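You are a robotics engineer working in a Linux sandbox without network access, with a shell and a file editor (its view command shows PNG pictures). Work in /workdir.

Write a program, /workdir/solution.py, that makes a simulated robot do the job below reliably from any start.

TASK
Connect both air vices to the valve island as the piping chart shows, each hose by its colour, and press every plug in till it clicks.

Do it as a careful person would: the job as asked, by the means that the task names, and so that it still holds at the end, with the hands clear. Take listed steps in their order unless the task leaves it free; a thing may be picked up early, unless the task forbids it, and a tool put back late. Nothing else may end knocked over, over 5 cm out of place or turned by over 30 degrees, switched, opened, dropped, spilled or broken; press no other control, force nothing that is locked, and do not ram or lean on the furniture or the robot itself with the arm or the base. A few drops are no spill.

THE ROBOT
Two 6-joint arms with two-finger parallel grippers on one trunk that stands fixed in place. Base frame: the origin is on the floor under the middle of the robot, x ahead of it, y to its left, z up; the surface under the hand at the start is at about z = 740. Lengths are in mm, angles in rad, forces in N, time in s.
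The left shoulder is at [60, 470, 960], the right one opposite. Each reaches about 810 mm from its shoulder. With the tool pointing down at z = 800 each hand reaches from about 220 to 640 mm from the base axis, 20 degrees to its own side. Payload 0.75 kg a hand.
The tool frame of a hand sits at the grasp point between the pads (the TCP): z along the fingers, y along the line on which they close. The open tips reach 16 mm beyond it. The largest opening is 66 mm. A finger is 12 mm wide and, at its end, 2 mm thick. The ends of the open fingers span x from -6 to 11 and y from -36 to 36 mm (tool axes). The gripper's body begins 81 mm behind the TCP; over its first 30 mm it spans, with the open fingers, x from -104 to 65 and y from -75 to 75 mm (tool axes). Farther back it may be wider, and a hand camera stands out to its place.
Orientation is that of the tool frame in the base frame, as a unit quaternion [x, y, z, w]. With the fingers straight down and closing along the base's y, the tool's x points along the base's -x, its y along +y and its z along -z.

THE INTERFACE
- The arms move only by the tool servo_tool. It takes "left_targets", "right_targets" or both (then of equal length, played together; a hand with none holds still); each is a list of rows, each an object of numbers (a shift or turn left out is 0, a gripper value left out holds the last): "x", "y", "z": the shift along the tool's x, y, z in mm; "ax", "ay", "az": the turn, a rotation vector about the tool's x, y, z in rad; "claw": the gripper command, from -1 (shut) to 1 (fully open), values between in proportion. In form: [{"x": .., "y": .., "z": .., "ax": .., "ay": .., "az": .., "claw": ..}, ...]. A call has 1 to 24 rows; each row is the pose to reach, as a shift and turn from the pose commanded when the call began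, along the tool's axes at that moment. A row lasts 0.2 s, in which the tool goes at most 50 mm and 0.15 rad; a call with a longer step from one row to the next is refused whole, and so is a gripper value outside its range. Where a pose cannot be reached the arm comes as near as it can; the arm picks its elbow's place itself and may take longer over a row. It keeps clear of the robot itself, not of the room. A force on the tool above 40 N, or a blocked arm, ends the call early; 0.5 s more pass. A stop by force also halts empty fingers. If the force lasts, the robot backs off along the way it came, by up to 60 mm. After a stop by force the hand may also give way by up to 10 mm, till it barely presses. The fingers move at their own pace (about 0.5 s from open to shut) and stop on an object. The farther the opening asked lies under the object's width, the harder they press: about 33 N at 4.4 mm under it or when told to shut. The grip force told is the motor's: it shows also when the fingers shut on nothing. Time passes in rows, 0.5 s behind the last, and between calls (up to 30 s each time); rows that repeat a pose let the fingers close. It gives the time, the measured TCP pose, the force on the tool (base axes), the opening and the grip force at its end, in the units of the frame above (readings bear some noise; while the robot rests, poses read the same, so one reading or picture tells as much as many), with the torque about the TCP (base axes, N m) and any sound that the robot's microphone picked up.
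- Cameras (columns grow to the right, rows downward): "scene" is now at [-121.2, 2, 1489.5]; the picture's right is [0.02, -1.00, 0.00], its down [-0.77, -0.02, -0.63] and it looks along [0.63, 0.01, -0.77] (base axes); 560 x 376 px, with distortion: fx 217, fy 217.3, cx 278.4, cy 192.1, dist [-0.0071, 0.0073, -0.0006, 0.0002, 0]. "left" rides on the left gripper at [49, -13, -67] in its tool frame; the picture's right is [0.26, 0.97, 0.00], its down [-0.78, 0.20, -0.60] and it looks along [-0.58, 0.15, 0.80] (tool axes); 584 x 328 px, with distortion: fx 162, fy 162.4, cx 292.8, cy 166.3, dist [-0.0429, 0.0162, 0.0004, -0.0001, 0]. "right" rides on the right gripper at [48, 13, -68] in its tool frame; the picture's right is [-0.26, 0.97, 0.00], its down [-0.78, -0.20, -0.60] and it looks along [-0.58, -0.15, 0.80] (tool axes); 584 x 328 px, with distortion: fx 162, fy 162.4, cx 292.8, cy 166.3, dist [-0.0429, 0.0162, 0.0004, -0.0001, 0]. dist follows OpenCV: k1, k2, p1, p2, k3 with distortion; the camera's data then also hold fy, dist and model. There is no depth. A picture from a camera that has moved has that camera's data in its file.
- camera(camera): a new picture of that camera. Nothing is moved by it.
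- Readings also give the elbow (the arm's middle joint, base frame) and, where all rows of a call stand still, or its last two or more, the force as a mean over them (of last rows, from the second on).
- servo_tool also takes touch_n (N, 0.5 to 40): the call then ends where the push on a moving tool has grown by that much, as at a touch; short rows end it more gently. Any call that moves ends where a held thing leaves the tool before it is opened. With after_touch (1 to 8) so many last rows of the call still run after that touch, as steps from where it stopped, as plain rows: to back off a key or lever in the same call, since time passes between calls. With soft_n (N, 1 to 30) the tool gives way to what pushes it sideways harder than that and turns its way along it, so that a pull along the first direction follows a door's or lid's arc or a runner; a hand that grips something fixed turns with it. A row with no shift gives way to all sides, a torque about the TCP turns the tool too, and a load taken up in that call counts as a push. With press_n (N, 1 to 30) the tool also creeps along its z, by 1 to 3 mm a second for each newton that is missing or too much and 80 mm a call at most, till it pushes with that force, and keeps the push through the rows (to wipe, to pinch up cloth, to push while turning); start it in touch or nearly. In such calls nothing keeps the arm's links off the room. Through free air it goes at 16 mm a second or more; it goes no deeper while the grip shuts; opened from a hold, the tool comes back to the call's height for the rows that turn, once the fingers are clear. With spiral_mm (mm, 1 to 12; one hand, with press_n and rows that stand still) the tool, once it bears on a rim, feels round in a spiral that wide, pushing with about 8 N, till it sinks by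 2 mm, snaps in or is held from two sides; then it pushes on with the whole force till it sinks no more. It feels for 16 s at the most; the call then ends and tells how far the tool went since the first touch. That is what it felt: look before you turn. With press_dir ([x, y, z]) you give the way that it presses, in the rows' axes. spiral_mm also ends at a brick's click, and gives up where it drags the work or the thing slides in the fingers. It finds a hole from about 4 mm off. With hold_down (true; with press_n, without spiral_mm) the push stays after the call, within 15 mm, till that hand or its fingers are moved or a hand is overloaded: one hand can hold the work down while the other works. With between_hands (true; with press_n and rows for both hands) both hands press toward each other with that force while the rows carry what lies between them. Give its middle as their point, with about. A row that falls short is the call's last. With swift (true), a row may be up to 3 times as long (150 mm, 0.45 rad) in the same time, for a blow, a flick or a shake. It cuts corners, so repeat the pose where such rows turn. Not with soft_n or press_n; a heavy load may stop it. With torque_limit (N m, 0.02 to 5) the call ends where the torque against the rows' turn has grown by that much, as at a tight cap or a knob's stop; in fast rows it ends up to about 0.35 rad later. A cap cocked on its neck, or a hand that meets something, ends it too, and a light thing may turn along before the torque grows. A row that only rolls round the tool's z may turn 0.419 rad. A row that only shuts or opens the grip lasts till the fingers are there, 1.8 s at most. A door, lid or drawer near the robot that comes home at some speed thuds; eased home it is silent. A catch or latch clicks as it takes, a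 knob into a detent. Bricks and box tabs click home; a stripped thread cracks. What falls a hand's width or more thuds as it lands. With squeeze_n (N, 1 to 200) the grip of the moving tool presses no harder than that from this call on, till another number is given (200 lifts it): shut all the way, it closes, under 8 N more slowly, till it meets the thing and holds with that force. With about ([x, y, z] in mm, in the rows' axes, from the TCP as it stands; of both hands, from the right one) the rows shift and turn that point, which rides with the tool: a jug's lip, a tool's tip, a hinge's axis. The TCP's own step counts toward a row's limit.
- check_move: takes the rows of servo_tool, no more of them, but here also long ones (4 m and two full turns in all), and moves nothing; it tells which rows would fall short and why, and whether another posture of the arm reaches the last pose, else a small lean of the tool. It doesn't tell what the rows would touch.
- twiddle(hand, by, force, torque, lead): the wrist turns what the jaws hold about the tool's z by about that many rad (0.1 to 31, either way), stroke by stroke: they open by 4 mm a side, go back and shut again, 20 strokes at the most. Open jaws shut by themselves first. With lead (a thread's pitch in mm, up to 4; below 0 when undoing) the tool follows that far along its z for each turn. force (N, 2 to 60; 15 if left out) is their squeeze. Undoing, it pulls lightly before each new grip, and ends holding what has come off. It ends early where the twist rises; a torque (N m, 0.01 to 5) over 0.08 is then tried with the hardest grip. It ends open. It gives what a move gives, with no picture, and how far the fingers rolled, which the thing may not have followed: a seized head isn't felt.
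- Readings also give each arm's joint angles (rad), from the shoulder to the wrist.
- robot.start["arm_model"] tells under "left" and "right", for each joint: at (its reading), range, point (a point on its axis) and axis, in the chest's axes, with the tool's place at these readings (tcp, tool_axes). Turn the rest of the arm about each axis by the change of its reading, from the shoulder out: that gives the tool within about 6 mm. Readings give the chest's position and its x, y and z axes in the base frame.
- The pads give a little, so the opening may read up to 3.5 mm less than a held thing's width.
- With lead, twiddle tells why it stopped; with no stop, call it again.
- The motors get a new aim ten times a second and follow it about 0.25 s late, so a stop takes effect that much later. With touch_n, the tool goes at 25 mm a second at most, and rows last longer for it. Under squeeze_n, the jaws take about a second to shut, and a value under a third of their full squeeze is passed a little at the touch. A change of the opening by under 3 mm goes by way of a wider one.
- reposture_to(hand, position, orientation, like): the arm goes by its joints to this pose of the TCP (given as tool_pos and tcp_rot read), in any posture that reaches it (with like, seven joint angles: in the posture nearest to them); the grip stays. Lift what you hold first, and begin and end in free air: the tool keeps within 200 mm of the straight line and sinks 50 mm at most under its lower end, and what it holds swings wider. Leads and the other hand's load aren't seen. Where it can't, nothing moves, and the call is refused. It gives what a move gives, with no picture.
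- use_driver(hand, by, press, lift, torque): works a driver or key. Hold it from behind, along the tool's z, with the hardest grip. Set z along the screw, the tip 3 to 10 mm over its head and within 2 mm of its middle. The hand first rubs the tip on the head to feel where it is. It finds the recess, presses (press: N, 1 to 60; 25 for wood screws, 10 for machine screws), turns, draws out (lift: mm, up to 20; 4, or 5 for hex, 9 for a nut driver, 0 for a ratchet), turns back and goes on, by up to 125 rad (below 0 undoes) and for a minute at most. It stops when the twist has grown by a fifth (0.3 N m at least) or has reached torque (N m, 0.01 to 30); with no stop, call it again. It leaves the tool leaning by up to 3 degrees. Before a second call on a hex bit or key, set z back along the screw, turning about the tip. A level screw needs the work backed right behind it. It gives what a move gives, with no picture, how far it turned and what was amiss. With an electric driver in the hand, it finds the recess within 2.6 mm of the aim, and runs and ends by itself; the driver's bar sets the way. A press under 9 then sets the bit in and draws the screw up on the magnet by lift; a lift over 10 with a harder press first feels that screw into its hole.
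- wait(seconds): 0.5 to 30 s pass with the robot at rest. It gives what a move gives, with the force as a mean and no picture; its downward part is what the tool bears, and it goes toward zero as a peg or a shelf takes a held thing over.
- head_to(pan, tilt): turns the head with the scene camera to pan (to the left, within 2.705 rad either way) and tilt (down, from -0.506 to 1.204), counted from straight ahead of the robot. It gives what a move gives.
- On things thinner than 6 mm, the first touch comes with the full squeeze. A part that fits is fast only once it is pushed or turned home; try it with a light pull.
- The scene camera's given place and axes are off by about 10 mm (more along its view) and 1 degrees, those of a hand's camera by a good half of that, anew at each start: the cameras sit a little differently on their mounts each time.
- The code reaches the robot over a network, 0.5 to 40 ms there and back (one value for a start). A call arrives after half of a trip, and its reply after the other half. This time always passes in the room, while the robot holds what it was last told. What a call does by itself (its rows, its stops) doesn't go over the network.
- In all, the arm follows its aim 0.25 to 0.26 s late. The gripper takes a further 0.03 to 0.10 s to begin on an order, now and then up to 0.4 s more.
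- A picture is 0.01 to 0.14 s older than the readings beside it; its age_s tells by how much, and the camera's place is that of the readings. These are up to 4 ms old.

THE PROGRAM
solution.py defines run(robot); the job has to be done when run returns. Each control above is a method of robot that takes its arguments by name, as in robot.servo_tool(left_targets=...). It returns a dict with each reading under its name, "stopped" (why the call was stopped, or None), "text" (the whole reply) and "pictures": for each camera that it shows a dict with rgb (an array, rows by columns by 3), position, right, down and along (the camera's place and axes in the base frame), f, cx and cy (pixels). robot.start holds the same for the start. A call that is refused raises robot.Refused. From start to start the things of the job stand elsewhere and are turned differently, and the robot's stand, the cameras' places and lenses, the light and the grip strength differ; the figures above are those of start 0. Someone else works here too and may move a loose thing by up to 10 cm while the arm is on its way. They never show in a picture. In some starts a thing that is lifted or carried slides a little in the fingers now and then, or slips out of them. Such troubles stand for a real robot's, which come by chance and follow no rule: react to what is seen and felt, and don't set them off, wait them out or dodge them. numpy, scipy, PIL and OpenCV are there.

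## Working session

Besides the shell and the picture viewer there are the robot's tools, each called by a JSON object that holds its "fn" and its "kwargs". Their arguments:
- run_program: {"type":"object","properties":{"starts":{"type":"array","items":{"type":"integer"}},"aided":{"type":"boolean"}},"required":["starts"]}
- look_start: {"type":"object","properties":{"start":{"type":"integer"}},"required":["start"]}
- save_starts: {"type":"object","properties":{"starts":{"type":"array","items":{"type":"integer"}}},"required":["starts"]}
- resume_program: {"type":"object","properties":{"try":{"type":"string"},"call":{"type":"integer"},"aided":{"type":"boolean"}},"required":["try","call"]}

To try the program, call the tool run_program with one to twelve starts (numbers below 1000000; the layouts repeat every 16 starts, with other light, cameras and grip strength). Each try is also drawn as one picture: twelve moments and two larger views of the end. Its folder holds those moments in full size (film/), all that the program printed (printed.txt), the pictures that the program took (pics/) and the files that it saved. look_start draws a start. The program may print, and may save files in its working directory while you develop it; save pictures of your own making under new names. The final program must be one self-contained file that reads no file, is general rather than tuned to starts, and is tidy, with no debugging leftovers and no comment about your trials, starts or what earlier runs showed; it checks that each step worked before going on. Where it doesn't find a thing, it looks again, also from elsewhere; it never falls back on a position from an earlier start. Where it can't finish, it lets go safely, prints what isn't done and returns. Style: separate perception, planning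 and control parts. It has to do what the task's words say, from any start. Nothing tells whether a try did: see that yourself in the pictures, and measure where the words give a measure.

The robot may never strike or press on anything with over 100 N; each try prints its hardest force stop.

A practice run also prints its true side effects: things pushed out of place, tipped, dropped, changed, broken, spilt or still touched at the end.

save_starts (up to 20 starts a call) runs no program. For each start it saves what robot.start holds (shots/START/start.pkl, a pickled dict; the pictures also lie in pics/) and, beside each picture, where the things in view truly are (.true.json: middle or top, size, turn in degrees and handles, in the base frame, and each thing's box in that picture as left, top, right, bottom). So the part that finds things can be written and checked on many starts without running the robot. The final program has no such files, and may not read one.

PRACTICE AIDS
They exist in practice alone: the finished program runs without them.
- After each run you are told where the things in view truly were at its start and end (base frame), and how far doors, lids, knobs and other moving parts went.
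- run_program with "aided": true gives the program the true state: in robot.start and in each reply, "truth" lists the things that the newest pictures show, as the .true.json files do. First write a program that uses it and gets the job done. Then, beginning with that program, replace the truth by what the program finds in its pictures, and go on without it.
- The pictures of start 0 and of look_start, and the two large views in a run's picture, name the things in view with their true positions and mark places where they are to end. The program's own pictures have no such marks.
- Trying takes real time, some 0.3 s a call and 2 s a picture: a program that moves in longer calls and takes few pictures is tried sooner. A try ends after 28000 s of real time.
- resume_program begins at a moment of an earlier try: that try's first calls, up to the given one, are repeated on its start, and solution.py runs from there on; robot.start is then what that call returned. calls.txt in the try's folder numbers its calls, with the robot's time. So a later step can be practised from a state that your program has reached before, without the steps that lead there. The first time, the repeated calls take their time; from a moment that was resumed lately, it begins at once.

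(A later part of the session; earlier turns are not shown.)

View /workdir/v/a.png

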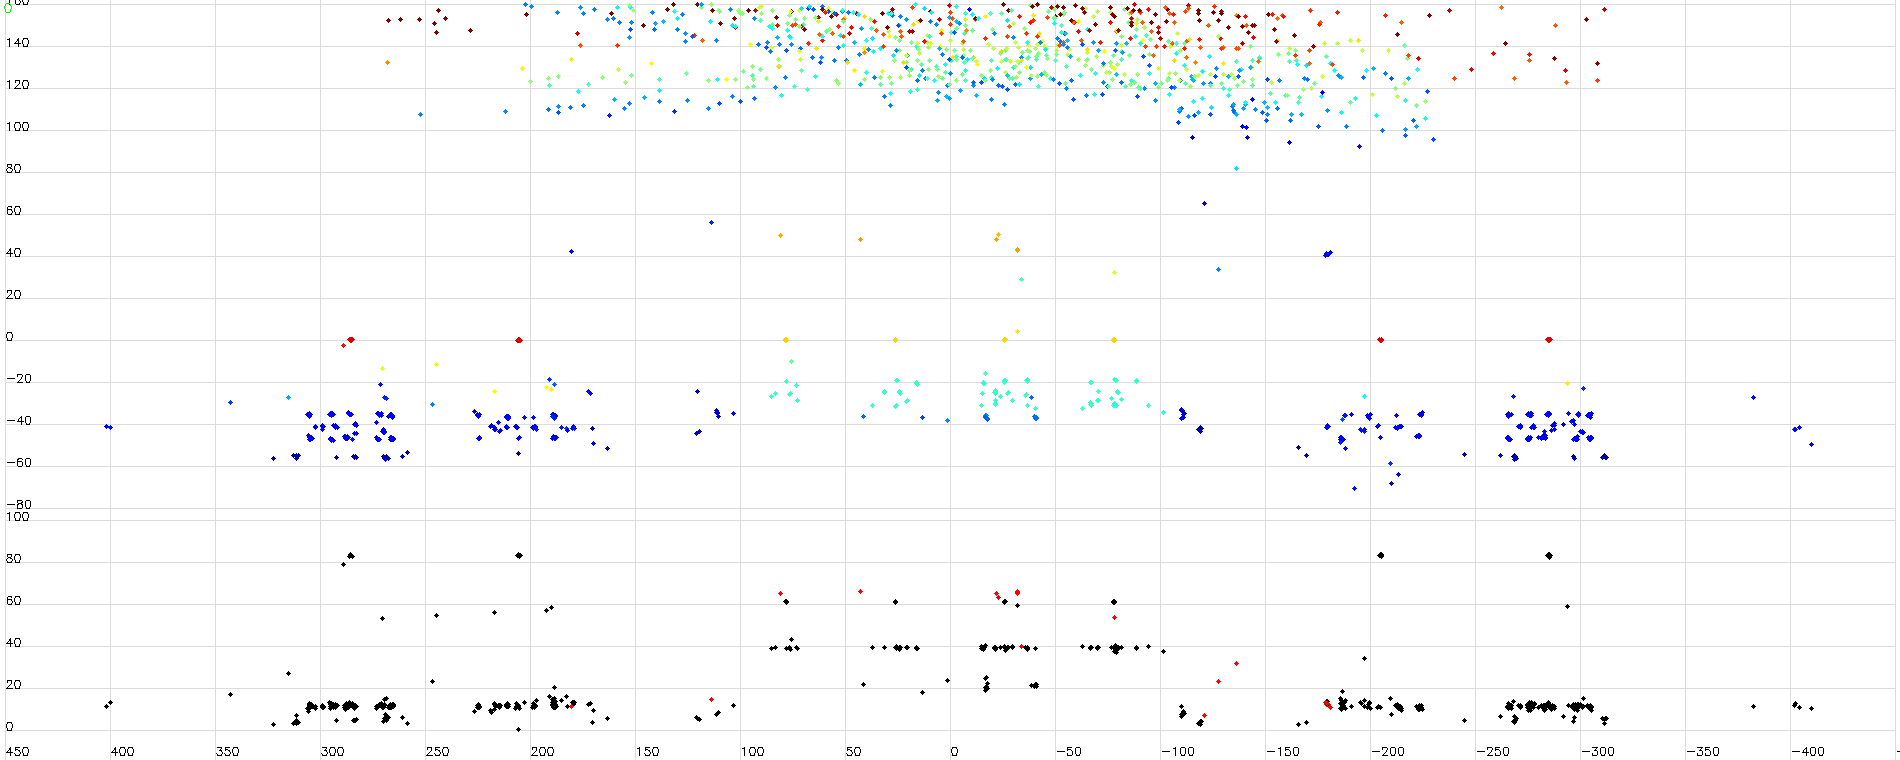

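```bash
cd /workdir; ls; ls src dev runs; wc -l src/* dev/*; cat src/a_geometry.py
```

```text
dev
pics
runs
shots
solution.py
src
start0
v
dev:
aid.py
ba.py
bot3.py
bot4.py
c1.py
c10.py
c11.py
c12.py
c2.py
c3.py
c4.py
c5.py
c6.py
c7.py
c8.py
c9.py
cal0.py
cam0.py
dv.py
e1.py
e2.py
e3.py
e4.py
e5.py
e6.py
e7.py
fit1.py
fit2.py
kin0.py
lib0.py
mont.py
rec.py
s1.py
sfm.py
t1.py
t2.py
t3.py
t4.py
t5.py
t6.py
t7.py
t8.py

runs:
002_start1
003_start2
004_start2
004_start5
005_start2
006_start2
007_start2
008_start2
009_start2
010_start2
011_start0
011_start1
011_start2
011_start3
011_start4
011_start5
011_start6
011_start7
012_start10
012_start11
012_start12
012_start13
012_start14
012_start15
012_start8
012_start9

src:
a_geometry.py
b_camera.py
c_ports.py
d_hoses.py
  131 src/a_geometry.py
  293 src/b_camera.py
  107 src/c_ports.py
  239 src/d_hoses.py
    7 dev/aid.py
   65 dev/ba.py
   29 dev/bot3.py
   31 dev/bot4.py
   11 dev/c1.py
   11 dev/c10.py
   19 dev/c11.py
   16 dev/c12.py
    8 dev/c2.py
   20 dev/c3.py
   14 dev/c4.py
    9 dev/c5.py
   19 dev/c6.py
    6 dev/c7.py
   17 dev/c8.py
    9 dev/c9.py
    6 dev/cal0.py
   22 dev/cam0.py
   46 dev/dv.py
   24 dev/e1.py
   25 dev/e2.py
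   19 dev/e3.py
   19 dev/e4.py
    8 dev/e5.py
   31 dev/e6.py
   11 dev/e7.py
   33 dev/fit1.py
   30 dev/fit2.py
   58 dev/kin0.py
   62 dev/lib0.py
   18 dev/mont.py
   19 dev/rec.py
   25 dev/s1.py
   39 dev/sfm.py
   17 dev/t1.py
   11 dev/t2.py
   22 dev/t3.py
   16 dev/t4.py
    8 dev/t5.py
   49 dev/t6.py
   11 dev/t7.py
   31 dev/t8.py
 1721 total
"""Pipe two air vices to a valve island with four push-in hoses.

The file has five parts: geometry, perception, planning, control and the job itself.
Lengths are in mm, angles in rad, forces in N, and places in the robot's base frame.
"""
import itertools
from dataclasses import dataclass, field

import cv2
import numpy as np
from scipy import ndimage, optimize
from scipy.spatial.transform import Rotation

# ======================================================================================
# Geometry: the robot's build and the make of the parts
# ======================================================================================

SIDE = {'left': 1.0, 'right': -1.0}
UP = np.array([0.0, 0.0, 1.0])
TABLE_Z = 740.0
DECK_EDGE, DECK_Z = 180.0, 835.0

SHOULDER = np.array([60.0, 470.0, 960.0])
UPPER_ARM = np.array([59.55, 0.0, 300.0])
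FOREARM = 300.0
HAND = 199.7
JOINT_MIN = np.array([-3.05, -1.81, 0.035, -3.05, -1.83, -3.05])
JOINT_MAX = np.array([3.05, 1.22, 3.106, 3.05, 2.199, 3.05])

# Corners of a finger in tool axes, y counted from its pad.
FINGER = np.array([[x, y, z] for z, back, front, outer in ((17, -6.5, 7.5, 3), (-45, -9, 17, 36), (-81, -20, 20, 36))
                   for x in (back, front) for y in (-0.5, outer)])

# The ports from left to right: name, place along the row, height of the mouth.
PORTS = {'OPEN 1': (285.0, 823.0), 'CLAMP 1': (205.0, 823.0), 'A1': (78.0, 801.0), 'B1': (26.0, 801.0),
         'A2': (-26.0, 801.0), 'B2': (-78.0, 801.0), 'CLAMP 2': (-205.0, 823.0), 'OPEN 2': (-285.0, 823.0)}

# A plug, measured from its middle toward the stem's tip, and the hose between two plugs.
PLUG_HALF = 23.0
PLUG_BODY = (-13.5, 10.5)
PLUG_RADIUS = 8.5
HOSE_RADIUS = 3.0
HOSE_LENGTH = 380.0
COLOURS = ('blue', 'yellow')

rad = np.radians


def unit(v):
    v = np.asarray(v, float)
    return v / np.maximum(np.linalg.norm(v, axis=-1, keepdims=True), 1e-12)


def norm(v):
    return np.linalg.norm(v, axis=-1)


def rot_y(a):
    c, s = np.cos(a), np.sin(a)
    return np.array([[c, 0, s], [0, 1, 0], [-s, 0, c]])


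def rot_z(a):
    c, s = np.cos(a), np.sin(a)
    return np.array([[c, -s, 0], [s, c, 0], [0, 0, 1]])


def rot(vector):
    return cv2.Rodrigues(np.asarray(vector, float))[0]


def rotvec(matrix):
    return Rotation.from_matrix(matrix).as_rotvec()


def frame(z, x):
    """The axes whose z is `z` and whose x lies nearest to `x`."""
    z = unit(z)
    x = unit(x - z * np.dot(x, z))
    return np.column_stack([x, np.cross(z, x), z])


def arm_chain(hand, q):
    """TCP, tool axes, and a point on and the direction of each joint's axis."""
    s = SIDE[hand]
    shoulder = SHOULDER * [1, s, 1]
    r1 = rot_z(-s * q[0])
    r2 = r1 @ rot_y(q[1])
    r3 = r2 @ rot_y(q[2])
    r4 = r3 @ rot_z(-s * q[3])
    r5 = r4 @ rot_y(q[4])
    axes = r5 @ rot_z(-s * q[5])
    elbow = shoulder + r2 @ UPPER_ARM
    wrist = elbow + FOREARM * r3[:, 2]
    points = np.array([shoulder, shoulder, elbow, wrist, wrist, wrist])
    directions = np.array([-s * UP, r1[:, 1], r1[:, 1], -s * r3[:, 2], r4[:, 1], -s * r5[:, 2]])
    return wrist + HAND * axes[:, 2], axes, points, directions


def forward(hand, q):
    return arm_chain(hand, q)[:2]


def jacobian(hand, q):
    tcp, _, points, directions = arm_chain(hand, q)
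    return np.vstack([np.cross(directions, tcp - points).T, directions.T])


def inverse(hand, tcp, axes):
    """Joint angles for a tool pose with the wrist bent its usual way, or None."""
    s = SIDE[hand]
    w = tcp - HAND * axes[:, 2] - SHOULDER * [1, s, 1]
    upper, span = norm(UPPER_ARM), norm(w)
    if not 120 < span < upper + FOREARM - 1:
        return None
    crank = np.arctan2(UPPER_ARM[0], UPPER_ARM[2])
    q1 = -s * np.arctan2(w[1], w[0])
    q2 = (np.arctan2(np.hypot(w[0], w[1]), w[2]) - crank
          - np.arccos((upper ** 2 + span ** 2 - FOREARM ** 2) / (2 * upper * span)))
    q3 = np.pi + crank - np.arccos((upper ** 2 + FOREARM ** 2 - span ** 2) / (2 * upper * FOREARM))
    m = (rot_z(-s * q1) @ rot_y(q2 + q3)).T @ axes
    q = np.array([q1, q2, q3, -s * np.arctan2(m[1, 2], m[0, 2]), np.arccos(np.clip(m[2, 2], -1, 1)),
                  -s * np.arctan2(m[2, 1], -m[2, 0])])
    return q if np.all(q > JOINT_MIN) and np.all(q < JOINT_MAX) else None


def viewing_pose(hand, eye, target, ahead):
    """The tool pose whose camera stands at `eye` and sees `target` clear of the fingers."""
    clear_sight = np.array([-0.2, 0.14 * SIDE[hand], 0.97])
    axes = frame(np.subtract(target, eye), -np.asarray(ahead, float)) @ frame(clear_sight, np.array([1.0, 0, 0])).T
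    return eye - axes @ [48, -13 * SIDE[hand], -68], axes
```

```bash
cd /workdir; cat src/b_camera.py
```

```text
# ======================================================================================
# Perception: cameras and their calibration
# ======================================================================================

@dataclass
class Mount:
    """How a camera truly sits: errors of the joint readings and its pose on the tool."""
    place: np.ndarray
    axes: np.ndarray
    offsets: np.ndarray = field(default_factory=lambda: np.zeros(6))


class View:
    """A picture together with the best known pose of its camera."""

    def __init__(self, name, picture, q=None, opening=None):
        self.name, self.q, self.opening = name, q, opening
        self.rgb = np.ascontiguousarray(picture['rgb'])
        self.size = np.array(self.rgb.shape[1::-1])
        self.focal = np.array([picture['f'], picture.get('fy', picture['f'])])
        self.centre = np.array([picture['cx'], picture['cy']])
        self.dist = np.array(picture.get('dist', np.zeros(5)), float)
        self.told_place = np.array(picture['position'], float)
        self.told_axes = frame(picture['along'], np.array(picture['right'], float))
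        self.place, self.axes = self.told_place, self.told_axes
        self.tool = None
        self._clear = None
        self._tints = {}

    def told_mount(self):
        if self.q is None:
            return Mount(np.zeros(3), np.eye(3))
        tcp, axes = forward(self.name, self.q)
        return Mount(axes.T @ (self.told_place - tcp), axes.T @ self.told_axes)

    def locate(self, mount):
        """Set the camera's pose from the readings and the calibrated mount."""
        if self.q is None:
            self.tool = self.told_place, self.told_axes
        else:
            self.tool = forward(self.name, self.q + mount.offsets)
        self.place = self.tool[0] + self.tool[1] @ mount.place
        self.axes = self.tool[1] @ mount.axes
        return self

    def depth(self, points):
        return (points - self.place) @ self.axes[:, 2]

    def project(self, points):
        local = (points - self.place) @ self.axes
        xy = local[..., :2] / np.maximum(local[..., 2:], 1e-3)
        x, y = xy[..., 0], xy[..., 1]
        r2 = np.minimum(x * x + y * y, 9.0)
        k1, k2, p1, p2 = self.dist[:4]
        radial = 1 + k1 * r2 + k2 * r2 * r2
        bent = np.stack([x * radial + 2 * p1 * x * y + p2 * (r2 + 2 * x * x),
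                         y * radial + p1 * (r2 + 2 * y * y) + 2 * p2 * x * y], -1)
        return np.clip(bent * self.focal + self.centre, -1e4, 1e4)

    def clear(self):
        """Per pixel, 1 where the hand's own fingers hide nothing."""
        if self._clear is None:
            self._clear = np.ones(self.rgb.shape[:2], np.float32)
            for side in (1, -1) if self.q is not None else ():
                corners = (FINGER + [0, self.opening / 2, 0]) * [1, side, 1] @ self.tool[1].T + self.tool[0]
                blend = np.linspace(0, 1, 12)[:, None, None, None]
                points = (corners[:, None] * blend + corners * (1 - blend)).reshape(-1, 3)
                local = (points - self.place) @ self.axes
                outline = self.project(points[local[:, 2] > 0.34 * norm(local[:, :2])])
                cv2.fillPoly(self._clear, [cv2.convexHull(np.round(outline).astype(np.int32))], 0)
        return self._clear

    def tint(self, colour):
        """Per pixel, how fully it has a hose's colour: 0 on grey, 1 on the hose."""
        if colour not in self._tints:
            rgb = self.rgb.astype(np.float32) + 2
            cast = np.median((rgb / rgb[..., 1:2])[::4, ::4], axis=(0, 1))
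            r, g, b = np.moveaxis(cv2.GaussianBlur(rgb, (0, 0), 0.6) / cast, 2, 0)
            if colour == 'blue':
                teal = cv2.GaussianBlur(g - r - 0.49 * (b - r), (0, 0), 1.0) / np.maximum(b - r, 25)
                tint = (b - r) / (b + r + 25) / 0.5 * np.clip(1 - teal / 0.05, 0, 1)
            else:
                tint = np.minimum((r - b) / 0.66, (g - b) / 0.46) / (r + b + 25)
            self._tints[colour] = np.clip(tint, 0, 1).astype(np.float32)
        return self._tints[colour]

    def ridge(self, colour):
        """Per pixel, how much it looks like a thin line of a hose's colour."""
        if (colour, 'ridge') not in self._tints:
            disc = cv2.getStructuringElement(cv2.MORPH_ELLIPSE, (11, 11) if self.name in SIDE else (7, 7))
            ridge = cv2.morphologyEx(self.tint(colour), cv2.MORPH_TOPHAT, disc)
            self._tints[colour, 'ridge'] = np.minimum(cv2.GaussianBlur(ridge, (0, 0), 0.8) / 0.7, 1)
        return self._tints[colour, 'ridge']

    def sample(self, image, points):
        """An image's values at the pixels of these points, and whether they are in clear sight."""
        flat = points.reshape(-1, 3)
        pixels = self.project(flat).astype(np.float32)
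        rows = np.pad(pixels, ((0, -len(pixels) % 512), (0, 0))).reshape(-1, 512, 2)
        values = cv2.remap(image, rows, None, cv2.INTER_LINEAR).reshape(-1, *image.shape[2:])[:len(pixels)]
        seen = cv2.remap(self.clear(), rows, None, cv2.INTER_LINEAR).ravel()[:len(pixels)] > 0.99
        seen &= self.depth(flat) > 0.35 * norm(flat - self.place)
        if self.place[0] < DECK_EDGE:
            seen &= (flat[:, 0] - DECK_EDGE) * (self.place[2] - DECK_Z) > (DECK_Z - flat[:, 2]) * (DECK_EDGE - self.place[0])
        return values.reshape(points.shape[:-1] + image.shape[2:]), seen.reshape(points.shape[:-1])

    def normalised(self, pixels):
        matrix = np.array([[self.focal[0], 0, self.centre[0]], [0, self.focal[1], self.centre[1]], [0, 0, 1]])
        pixels = np.asarray(pixels, float).reshape(-1, 1, 2)
        return cv2.undistortPointsIter(pixels, matrix, self.dist, None, None, (3, 30, 1e-8)).reshape(-1, 2)

    def rays(self, pixels):
        xy = self.normalised(pixels)
        return unit(np.column_stack([xy, np.ones(len(xy))]) @ self.axes.T)

    def at_height(self, pixels, z):
        rays = self.rays(pixels)
        return self.place + rays * (z - self.place[2]) / np.minimum(rays[:, 2:], -1e-3)


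def intersect(origins, directions):
    """The point nearest to several lines."""
    across = np.eye(3) - directions[:, :, None] * directions[:, None, :]
    return np.linalg.solve(across.sum(0) + 1e-9 * np.eye(3), np.einsum('nij,nj->i', across, origins))


def may_meet(first, a, second, b):
    """Whether pairs of sight lines come near each other over the bench, given the cameras' errors."""
    u = unit(np.column_stack([a, np.ones(len(a))]) @ first.axes.T)
    v = unit(np.column_stack([b, np.ones(len(b))]) @ second.axes.T)
    points = first.place + np.geomspace(80, 900, 30)[:, None, None] * u
    offset = points - second.place
    near = norm(np.cross(offset, v)) < 20 + 0.12 * norm(offset)
    return np.any(near & (np.sum(offset * v, -1) > 0) & (points[..., 2] > TABLE_Z - 50), 0)


def feature_tracks(views):
    """Features seen in three views or more, each a list of (view, normalised x, normalised y)."""
    sift = cv2.SIFT_create(contrastThreshold=0.02)
    found = []
    for view in views:
        grey = cv2.cvtColor(view.rgb, cv2.COLOR_RGB2GRAY).astype(np.float32)
        grey = np.clip(grey * 235 / max(np.percentile(grey, 99), 60), 0, 255).astype(np.uint8)
        keys, codes = sift.detectAndCompute(grey, None)
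        if len(keys) < 12:
            found.append(None)
            continue
        pixels = np.array([key.pt for key in keys]) - 0.25
        found.append((view.normalised(pixels), np.sqrt(codes / np.maximum(codes.sum(1, keepdims=True), 1e-6))))
    parent = {}

    def root(node):
        while parent.setdefault(node, node) != node:
            node = parent[node]
        return node

    for i, j in itertools.combinations([k for k, f in enumerate(found) if f is not None], 2):
        gap = np.sqrt(np.maximum(2 - 2 * found[i][1] @ found[j][1].T, 0))
        best = gap.argmin(1)
        nearest = np.partition(gap, 1, axis=1)
        first = np.flatnonzero((nearest[:, 0] < 0.8 * nearest[:, 1]) & (gap.argmin(0)[best] == np.arange(len(gap))))
        a, b = found[i][0][first], found[j][0][best[first]]
        keep = (norm(a - b) > 0.03) & may_meet(views[i], a, views[j], b)
        a, b = a[keep], b[keep]
        if len(a) < 7:
            continue
        _, fits = cv2.findEssentialMat(a, b, np.eye(3), cv2.RANSAC, 0.99, 0.007, 40)
        if fits is None or fits.sum() < max(7, 0.4 * len(a)):
            continue
        for u, v in zip(a[fits.ravel() > 0], b[fits.ravel() > 0]):
            parent[root((i, *u))] = root((j, *v))
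    groups = {}
    for node in list(parent):
        groups.setdefault(root(node), []).append(node)
    tracks = []
    for group in groups.values():
        count = np.bincount([node[0] for node in group])
        group = [node for node in group if count[node[0]] == 1]
        if len(group) >= 3:
            tracks.append(group)
    return tracks


class Calibration:
    """Bundle adjustment of each camera's mount and joint offsets, and of the points seen.

    Every view also has a little slack of its own, for what the arm's model leaves out.
    """
    MOUNT_SPREAD = np.r_[[rad(2.5)] * 6, [5.0] * 3, [rad(0.6)] * 3]
    HEAD_SPREAD = np.r_[[1e-6] * 6, [20.0] * 3, [rad(2.0)] * 3]
    SLACK_SPREAD = np.r_[[0.7] * 3, [rad(0.12)] * 3]

    def __init__(self, views):
        self.views = views
        self.names = sorted({view.name for view in views})
        self.told = {name: next(v for v in views if v.name == name).told_mount() for name in self.names}
        self.spread = np.concatenate([self.MOUNT_SPREAD if name in SIDE else self.HEAD_SPREAD for name in self.names]
                                     + [self.SLACK_SPREAD] * len(views))
        self.state = np.zeros(len(self.spread))
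        self.points, self.heights, self.sightings = np.zeros((0, 3)), np.zeros(0), np.zeros((0, 4))
        self.misses = np.zeros(0)
        self._place_views()

    def mount(self, name):
        x = self.state[12 * self.names.index(name):][:12]
        return Mount(self.told[name].place + x[6:9], rot(x[9:12]) @ self.told[name].axes, x[:6].copy())

    def add_landmark(self, track, point, height_known=True):
        """Take in the sightings of a point whose place is roughly known."""
        rows = np.reshape([(k, len(self.points), x, y) for k, x, y in track], (-1, 4))
        self.sightings = np.vstack([self.sightings, rows])
        self.points = np.vstack([self.points, point])
        self.heights = np.append(self.heights, point[2] if height_known else np.nan)

    def add(self, track):
        """Take in the sightings of a feature, if they meet over the bench."""
        seen = [self.views[int(k)] for k, _, _ in track]
        rays = unit([view.axes @ [x, y, 1] for view, (_, x, y) in zip(seen, track)])
        origins = np.array([view.place for view in seen])
        point = intersect(origins, rays)
        stray = np.median(norm(unit(point - origins) - rays))
        if stray < 0.16 and 700 < point[2] < 1100 and 150 < point[0] < 1100 and abs(point[1]) < 900:
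            self.add_landmark(track, point, height_known=False)

    def _place_views(self):
        """Pose all views; return how each one's shift and turn depend on the state."""
        mounts = {name: self.mount(name) for name in self.names}
        effect = np.zeros((len(self.views), 6, len(self.state)))
        for k, view in enumerate(self.views):
            view.locate(mounts[view.name])
            shared, own = 12 * self.names.index(view.name), 12 * len(self.names) + 6 * k
            if view.q is not None:
                _, _, points, directions = arm_chain(view.name, view.q + mounts[view.name].offsets)
                effect[k, :3, shared:shared + 6] = np.cross(directions, view.place - points).T
                effect[k, 3:, shared:shared + 6] = directions.T
            effect[k, :3, shared + 6:shared + 9] = effect[k, 3:, shared + 9:shared + 12] = view.tool[1]
            effect[k, :, own:own + 6] = np.eye(6)
            view.place = view.place + self.state[own:own + 3]
            view.axes = rot(self.state[own + 3:own + 6]) @ view.axes
        return effect.reshape(-1, len(self.state))

    def _step(self, tolerance):
        effect = self._place_views()
        k, n = self.sightings[:, 0].astype(int), self.sightings[:, 1].astype(int)
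        axes = np.array([view.axes for view in self.views])[k]
        arm = self.points[n] - np.array([view.place for view in self.views])[k]
        focal = np.array([view.focal[0] for view in self.views])[k]
        local = np.einsum('nij,ni->nj', axes, arm)
        depth = np.maximum(local[:, 2], 20)
        miss = (local[:, :2] / depth[:, None] - self.sightings[:, 2:]) * focal[:, None]
        self.misses = norm(miss)
        weight = 2 * (local[:, 2] > 30) / (1 + (self.misses / tolerance) ** 2)
        slope = np.zeros((len(k), 2, 3))
        slope[:, 0, 0] = slope[:, 1, 1] = 1
        slope[:, :, 2] = -local[:, :2] / depth[:, None]
        by_point = (slope * (weight * focal / depth)[:, None, None]) @ axes.transpose(0, 2, 1)
        by_view = np.concatenate([-by_point, np.cross(arm[:, None], -by_point)], 2)
        miss = miss * weight[:, None]

        count, known = len(self.views), np.isfinite(self.heights)
        point_normal = np.tile(np.eye(3) / 300 ** 2, (len(self.points), 1, 1))
        point_pull = np.zeros((len(self.points), 3))
        point_normal[known, 2, 2] += 4
        point_pull[known, 2] = 4 * (self.points[known, 2] - self.heights[known])
        view_normal, view_pull = np.zeros((count, 6, count, 6)), np.zeros((count, 6))
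        link = np.zeros((len(self.points), count, 6, 3))
        np.add.at(point_normal, n, by_point.transpose(0, 2, 1) @ by_point)
        np.add.at(point_pull, n, np.einsum('nij,ni->nj', by_point, miss))
        np.add.at(view_normal, (k, slice(None), k), by_view.transpose(0, 2, 1) @ by_view)
        np.add.at(view_pull, k, np.einsum('nij,ni->nj', by_view, miss))
        link[n, k] = by_view.transpose(0, 2, 1) @ by_point
        link = link.reshape(len(self.points), 6 * count, 3)
        point_inverse = np.linalg.inv(point_normal)
        through = link @ point_inverse
        normal = view_normal.reshape(6 * count, -1) - np.tensordot(through, link, axes=([0, 2], [0, 2]))
        pull = view_pull.ravel() - np.einsum('nij,nj->i', through, point_pull)
        change = -np.linalg.solve(effect.T @ normal @ effect + np.diag(self.spread ** -2),
                                  effect.T @ pull + self.state / self.spread ** 2)
        self.state += change
        self.points -= np.einsum('nij,nj->ni', point_inverse, point_pull + (effect @ change) @ link)

    def solve(self, tolerances):
        for tolerance in tolerances:
            for _ in range(5):
                self._step(tolerance)
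        self._place_views()

    def support(self, name):
        """How many sightings of this camera agree with the solution."""
        own = np.array([view.name == name for view in self.views])[self.sightings[:, 0].astype(int)]
        return int(np.sum(own & (self.misses < 1.0)))
```

```bash
cd /workdir; cat src/c_ports.py src/d_hoses.py
```

```text
# ======================================================================================
# Perception: the row of ports
# ======================================================================================

@dataclass
class Rig:
    """The vices and the valve island: the middle of their row, its axes, and each port's mouth."""
    middle: np.ndarray
    axes: np.ndarray
    ports: dict


def mouth_pattern(step):
    """A port's mouth from above, a bright ring round a dark bore, and the disc that it covers."""
    half = int(10 / step)
    radius = np.hypot(*np.mgrid[-half:half + 1, -half:half + 1]) * step
    return np.clip((radius - 4) / 1.5 + 0.5, 0, 1).astype(np.float32), (radius < 10).astype(np.float32)


def mouth_scores(image, step):
    """How well a port's mouth fits at each pixel of a plan view, discounting faint patterns."""
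    pattern, disc = mouth_pattern(step)
    pattern = (pattern - np.average(pattern, weights=disc)) * disc
    image = np.log(image.astype(np.float32) + 12)
    mean, square = (cv2.filter2D(values, -1, disc / disc.sum()) for values in (image, image * image))
    match = cv2.filter2D(image, -1, pattern / np.sqrt(np.sum(pattern ** 2) * disc.sum()))
    return match / np.sqrt(np.maximum(square - mean * mean, 0) + 0.07 ** 2)


def plan_view(views, xs, ys, z):
    """The grey picture of a level plane, blended from the views that see it best."""
    points = np.stack(np.broadcast_arrays(xs[:, None], ys[None], z), -1).astype(np.float32)
    total, weights = 0.0, 1e-12
    for view in views:
        values, seen = view.sample(view.rgb.mean(2, dtype=np.float32), points)
        distance = norm(points - view.place)
        weight = seen * np.maximum((view.place[2] - z) / distance, 0) ** 4 * (200 / distance) ** 3
        total, weights = total + weight * values, weights + weight
    return total / weights


def find_row(views):
    """Middle and axes of the row that fits all eight ports best, and the mean score of the fit."""
    step = 1.25
    xs, ys = np.arange(400, 700, step), np.arange(-560, 640, step)
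    scores = {z: cv2.dilate(mouth_scores(plan_view(views, xs, ys, z), step), np.ones((3, 3)))
              for z in {z for _, z in PORTS.values()}}
    best = (-1.0, None, None)
    for turn in rad(np.arange(-15, 15.1, 0.25)):
        total = sum(np.roll(scores[z], (round(along * np.sin(turn) / step), round(-along * np.cos(turn) / step)), (0, 1))
                    for along, z in PORTS.values())
        total = cv2.blur(total, (3, 3))
        i, j = np.unravel_index(total.argmax(), total.shape)
        if total[i, j] / len(PORTS) > best[0]:
            best = (total[i, j] / len(PORTS), np.array([xs[i], ys[j], TABLE_Z]), rot_z(turn))
    return best


def spot_mouth(view, guess, reach):
    """The place of a port's mouth within `reach` of the guess, on its level, as this view sees it."""
    step = 0.5
    span = np.arange(-reach - 10, reach + 10.1, step)
    offsets = np.stack(np.broadcast_arrays(span[:, None], span[None], 0.0), -1)
    values, seen = view.sample(view.rgb.mean(2, dtype=np.float32), guess + offsets)
    usable = cv2.erode(seen.astype(np.uint8), mouth_pattern(step)[1].astype(np.uint8)) > 0
    scores = np.where(usable & (norm(offsets) <= reach), mouth_scores(values, step), -1)
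    i, j = np.unravel_index(scores.argmax(), scores.shape)
    around = scores[i - 1:i + 2, j - 1:j + 2]
    if around.size < 9 or around.min() < 0:
        return None, 0.0
    nudge = [(a - c) / min(2 * (a - 2 * b + c), -1e-9) for a, b, c in (around[:, 1], around[1])]
    return guess + offsets[i, j] + step * np.r_[nudge, 0], float(scores[i, j])


def find_rig(calibration):
    """Find the ports, and sharpen the calibration with them. None if the row isn't seen."""
    views = [view for view in calibration.views if view.name in SIDE]
    score, middle, axes = find_row(views)
    if score < 0.4:
        return None
    first = len(calibration.points)
    for along, z in PORTS.values():
        guess = middle + along * axes[:, 1] + (z - TABLE_Z) * UP
        track = []
        for k, view in enumerate(calibration.views):
            offset = view.place - guess
            if view.name in SIDE and norm(offset) < 330 and offset[2] > 0.45 * norm(offset):
                spot, fit = spot_mouth(view, guess, 7)
                if fit > 0.55:
                    track.append((k, *view.normalised(view.project(spot))[0]))
        calibration.add_landmark(track, guess)
    calibration.solve((4, 2, 1.2))
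    seen = np.bincount(calibration.sightings[calibration.misses < 1.2, 1].astype(int), minlength=first + len(PORTS))
    return fit_row(calibration.points[first:], seen[first:] >= 2)


def fit_row(points, sure):
    """The rig whose ports lie nearest to those of the measured points that are sure."""
    along, z = np.array(list(PORTS.values())).T
    if sure.sum() < 5:
        return None
    direction, middle = np.polyfit(along[sure], points[sure, :2], 1)
    axes = rot_z(np.arctan2(-direction[0], direction[1]))
    places = np.column_stack([middle + along[:, None] * direction, z])
    return Rig(np.r_[middle, TABLE_Z], axes, dict(zip(PORTS, places)))


# ======================================================================================
# Perception: plugs and hoses
# ======================================================================================

STUB = 50.0


@dataclass
class Plug:
    """A plug's middle and the direction of its stem; `port` names the port that it sits in."""
    colour: str
    middle: np.ndarray
    axis: np.ndarray
    port: str = None

    @property
    def tip(self):
        return self.middle + PLUG_HALF * self.axis

    @property
    def tail(self):
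        return self.middle - PLUG_HALF * self.axis


@dataclass
class Hose:
    """Two plugs and the course of the hose from the first to the second."""
    plugs: tuple
    course: np.ndarray
    fit: float


def sphere_directions(count):
    k = np.arange(count) + 0.5
    z = 1 - 2 * k / count
    turn = k * np.pi * (3 - np.sqrt(5))
    return np.column_stack([np.sqrt(1 - z * z) * np.cos(turn), np.sqrt(1 - z * z) * np.sin(turn), z])


def mean_over_views(views, images, points, doubt=0.3):
    """The images' mean value at the points; sharper views count for more, and `doubt` as zero."""
    total, weights = 0.0, doubt
    for view, image in zip(views, images):
        values, seen = view.sample(image, points)
        weight = seen * np.clip(view.focal[0] / np.maximum(view.depth(points), 50), 0.4, 1.0)
        total, weights = total + weight * values, weights + weight
    return total / weights


def outside_rod(origin, rays, middle, axis, span, radius):
    """How far each ray passes outside a round rod, in mm; below zero where it hits it."""
    centre = middle + axis * (span[0] + span[1]) / 2 - origin
    slant = rays @ axis
    broadside = np.sqrt(np.maximum(1 - slant ** 2, 1e-4))
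    along = np.abs(centre @ axis - (rays @ centre) * slant) / broadside
    across = np.abs(rays @ np.cross(axis, centre)) / broadside
    cap = np.abs(slant) * np.sqrt(np.maximum(radius ** 2 - across ** 2, 0))
    return np.maximum(across - radius, along - broadside * (span[1] - span[0]) / 2 - cap)


class PlugWindow:
    """The pixels of one view round a plug, to be compared with the plug's outline."""

    def __init__(self, view, plug, margin, nudge):
        self.view = view
        self.grain = view.depth(plug.middle) / view.focal[0]
        self.sideways = frame(plug.middle - view.place, view.axes[:, 0])[:, :2]
        middle = plug.middle + self.sideways @ nudge[:2]
        corners = view.project(middle + (STUB + margin) * sphere_directions(30))
        low = np.clip(corners.min(0), 1, view.size - 1).astype(int)
        high = np.clip(corners.max(0), 1, view.size - 1).astype(int)
        stride = max(int(0.9 / self.grain), 1)
        u, v = np.mgrid[low[0]:high[0]:stride, low[1]:high[1]:stride].reshape(2, -1)
        self.rays, self.tint = np.zeros((0, 3)), np.zeros(0)
        if len(u) == 0:
            return
        rays = view.rays(np.column_stack([u, v]))

        def outside(span, radius):
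            return outside_rod(view.place, rays, middle, plug.axis, span, radius)

        body = outside(PLUG_BODY, PLUG_RADIUS)
        metal = np.minimum(outside((PLUG_BODY[1], PLUG_HALF), 3.0), outside((-PLUG_HALF, PLUG_BODY[0]), 4.0))
        beside_stub = outside((-STUB + 6, PLUG_BODY[0]), HOSE_RADIUS + margin) < 0
        keep = ((body < margin) | beside_stub) & (view.clear()[v, u] > 0) & ((metal > 0) | (margin > 6))
        self.rays, self.tint = rays[keep], view.tint(plug.colour)[v[keep], u[keep]]
        if len(self.tint):
            self.tint = np.minimum(self.tint / np.clip(np.percentile(self.tint, 90), 0.55, 1.0), 1)

    def outline(self, middle, axis, nudge, softness):
        """How much of each pixel the plug's body and the hose's end would fill.

        `nudge` is this view's own error: a shift across the sight line and a swelling of the outline.
        """
        origin = self.view.place - self.sideways @ nudge[:2]
        body = outside_rod(origin, self.rays, middle, axis, PLUG_BODY, PLUG_RADIUS)
        hose = outside_rod(origin, self.rays, middle, axis, (-STUB - 10, -PLUG_HALF), HOSE_RADIUS)
        blur = max(0.55 * self.grain, softness)
        return 0.5 - 0.5 * np.tanh((np.minimum(body, hose) - nudge[2]) / (2 * blur))


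def fit_plug(views, plug, shift_spread, turn_spread, slack=None):
    """Fit a plug's outline to the views; return the plug and the share of its outline that matches.

    The spreads are 3 x 3 matrices whose columns span the error that the guess may have.
    `slack` tells for each view how far its sight line may be off, in mm.
    """
    slack = [0.4 + 0.003 * norm(plug.middle - view.place) for view in views] if slack is None else slack
    facing = [k for k, view in enumerate(views) if view.depth(plug.middle) > max(40, 0.4 * norm(plug.middle - view.place))]
    slack = np.column_stack([slack, slack, np.full(len(views), 0.6)])
    x, match = np.zeros(6 + 3 * len(views)), 0.0

    def pose(y):
        return plug.middle + shift_spread @ y[:3], rot(turn_spread @ y[3:6]) @ plug.axis

    for softness, margin in ((1.0, 9.0), (0.5, 5.0), (0.25, 4.0)):
        current = Plug(plug.colour, *pose(x))
        windows = {k: PlugWindow(views[k], current, margin, slack[k] * x[6 + 3 * k:][:3]) for k in facing}
        windows = {k: w for k, w in windows.items() if len(w.tint) > 12 and w.tint.max() > 0.5}
        for _ in range(5):
            normal, pull, both, either = np.eye(len(x)), x.copy(), 0.0, 1.0
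            for k, window in windows.items():
                own = np.r_[0:6, 6 + 3 * k:9 + 3 * k]
                trials = x[own] + np.vstack([np.zeros(9), 0.01 * np.eye(9)])
                fills = np.array([window.outline(*pose(y), slack[k] * y[6:], softness) for y in trials])
                slope, miss = (fills[1:] - fills[0]) / 0.01, fills[0] - window.tint
                normal[np.ix_(own, own)] += 2 * slope @ slope.T
                pull[own] += 2 * slope @ miss
                both += np.minimum(fills[0], window.tint).sum()
                either += np.maximum(fills[0], window.tint).sum()
            change = np.linalg.solve(normal, pull)
            x, match = x - change / max(1.0, np.abs(change).max() / 0.6), both / either
    return Plug(plug.colour, *pose(x)), float(match)


def guess_pose(views, colour, near):
    """A rough pose for a plug near this place: a thick body with a thin hose behind it."""
    middles = near + 4.0 * np.array(list(itertools.product((-1, 0, 1), repeat=3)))
    middles = middles[middles[:, 2] > TABLE_Z + 2]
    axes = sphere_directions(700)
    axes = axes[(axes[:, 2] < 0.4) & (near[2] - 45 * axes[:, 2] > TABLE_Z)]

    def along(images, stations):
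        points = middles[:, None] + np.reshape(stations, (-1, 1, 1, 1)) * axes
        return mean_over_views(views, images, points.astype(np.float32)).mean(0)

    tints = [view.tint(colour) for view in views]
    score = (1.5 * along([view.ridge(colour) for view in views], [-29, -36, -43, -50])
             + along(tints, [-11, -1, 8]) - 0.7 * along(tints, [17, 24]))
    i, j = np.unravel_index(score.argmax(), score.shape)
    return Plug(colour, middles[i], axes[j])


def plug_support(view, thickness, points):
    """Per point, how much this view's blob there is as thick as a plug, and the view's weight."""
    values, seen = view.sample(thickness, points)
    scale = view.focal[0] / np.maximum(view.depth(points), 50)
    radius = values / scale
    return np.clip((radius - 3.2) / 2.5, 0, 1) * (radius < 16), seen * np.clip(scale, 0.4, 1.0)


def find_plugs(views, colour, known, top):
    """The loose plugs of one colour below the height `top`, apart from the known plugs."""
    grid = np.mgrid[170:680:5, -600:660:5, TABLE_Z + 8:top:5].reshape(3, -1).T.astype(np.float32)
    blobs = [(cv2.resize(view.tint(colour), None, fx=2, fy=2) > 0.5).astype(np.uint8) for view in views]
    thickness = [cv2.dilate(cv2.distanceTransform(blob, cv2.DIST_L2, 5), np.ones((5, 5)))[::2, ::2] / 2 for blob in blobs]
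    supports = [plug_support(view, np.ascontiguousarray(t), grid) for view, t in zip(views, thickness)]
    support, weight = (np.array(part, np.float32) for part in zip(*supports))
    alive = (support > 0.3).sum(0) >= 2
    grid, support, weight = grid[alive], support[:, alive], weight[:, alive]

    def explain(plug):
        for k, view in enumerate(views):
            rays = unit(grid - view.place)
            support[k, outside_rod(view.place, rays, plug.middle, plug.axis, PLUG_BODY, PLUG_RADIUS) < 4] *= 0.3
        support[:, norm(grid - plug.middle) < 16] = 0

    for plug in known:
        explain(plug)
    found = []
    for _ in range(12):
        score = (support * weight).sum(0) / (weight.sum(0) + 0.4)
        if len(found) + len(known) >= 6 or len(score) == 0 or score.max() < 0.42:
            break
        peak = grid[score.argmax()]
        near = (norm(grid - peak) < 11) & (score > 0.8 * score.max())
        guess = guess_pose(views, colour, grid[near].mean(0).astype(float))
        plug, match = fit_plug(views, guess, 4 * np.eye(3), 0.15 * np.eye(3))
        support[:, norm(grid - peak) < 12] = 0
        if match > 0.5 and all(norm(plug.middle - other.middle) > 13 for other in known + [p for _, p in found]):
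            found.append((match, plug))
            explain(plug)
    found.sort(key=lambda item: -item[0])
    return [plug for _, plug in found]


def trace_hose(views, ridges, start, ends):
    """Follow the hose from a plug; for each possible far plug, the best course and its fit."""
    step = 10.0
    count = int(HOSE_LENGTH / step)
    turns = np.array([[0, 0]] + [[bend * np.cos(a), bend * np.sin(a)] for bend, n in ((0.14, 6), (0.3, 10), (0.5, 12))
                                 for a in np.arange(n) * 2 * np.pi / n])
    points = start.tail + np.r_[np.zeros((1, 3)), 2.5 * np.eye(3), -2.5 * np.eye(3)]
    headings, scores, courses = np.tile(-start.axis, (len(points), 1)), np.zeros(len(points)), points[:, None]
    results = [(-np.inf, None)] * len(ends)
    for k in range(1, count + 3):
        side = unit(np.cross(headings, [0.48, 0.05, 0.87]))
        ahead = unit(headings[:, None] + turns[:, :1] * side[:, None] + turns[:, 1:] * np.cross(headings, side)[:, None])
        reached = points[:, None] + step * ahead
        probes = np.stack([reached, reached - ahead * step / 2])
        gain = mean_over_views(views, ridges, probes, 0.15).mean(0) - 0.9 * np.sum(turns ** 2, 1)
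        total = (scores[:, None] + gain - 0.3 * np.maximum(TABLE_Z - 1 - reached[..., 2], 0)).ravel()
        reached, ahead = reached.reshape(-1, 3), ahead.reshape(-1, 3)
        order = np.argsort(-total)[:3000]
        cells = np.round(np.column_stack([reached[order] / 4, ahead[order] * 2.5]) + 500) @ 1000.0 ** np.arange(-2, 4)
        keep = order[np.sort(np.unique(cells, return_index=True)[1])[:250]]
        points, headings, scores = reached[keep], ahead[keep], total[keep]
        courses = np.concatenate([courses[keep // len(turns)], points[:, None]], 1)
        for n, end in enumerate(ends) if k >= count - 3 else ():
            fits = (scores - 0.25 * norm(points - end.tail) - 2 * norm(headings - end.axis) ** 2) / k
            if fits.max() > results[n][0]:
                results[n] = (float(fits.max()), courses[fits.argmax()])
    return results


def find_hoses(views, colour, plugs):
    """Pair the plugs of one colour into at most two hoses."""
    ridges = [np.maximum(view.ridge(colour), 0.5 * view.tint(colour)) for view in views]
    best = {}
    for i, start in enumerate(plugs):
        others = [j for j in range(len(plugs)) if j != i and norm(plugs[j].tail - start.tail) < HOSE_LENGTH + 15]
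        for j, (fit, course) in zip(others, trace_hose(views, ridges, start, [plugs[j] for j in others]) if others else ()):
            pair = frozenset((i, j))
            if fit > 0.15 and (pair not in best or fit > best[pair].fit):
                best[pair] = Hose((start, plugs[j]), course, fit)
    choices = [[pair] for pair in best] + [list(two) for two in itertools.combinations(best, 2) if not two[0] & two[1]]
    return [best[pair] for pair in max(choices, key=lambda pairs: sum(best[p].fit for p in pairs), default=[])]
```

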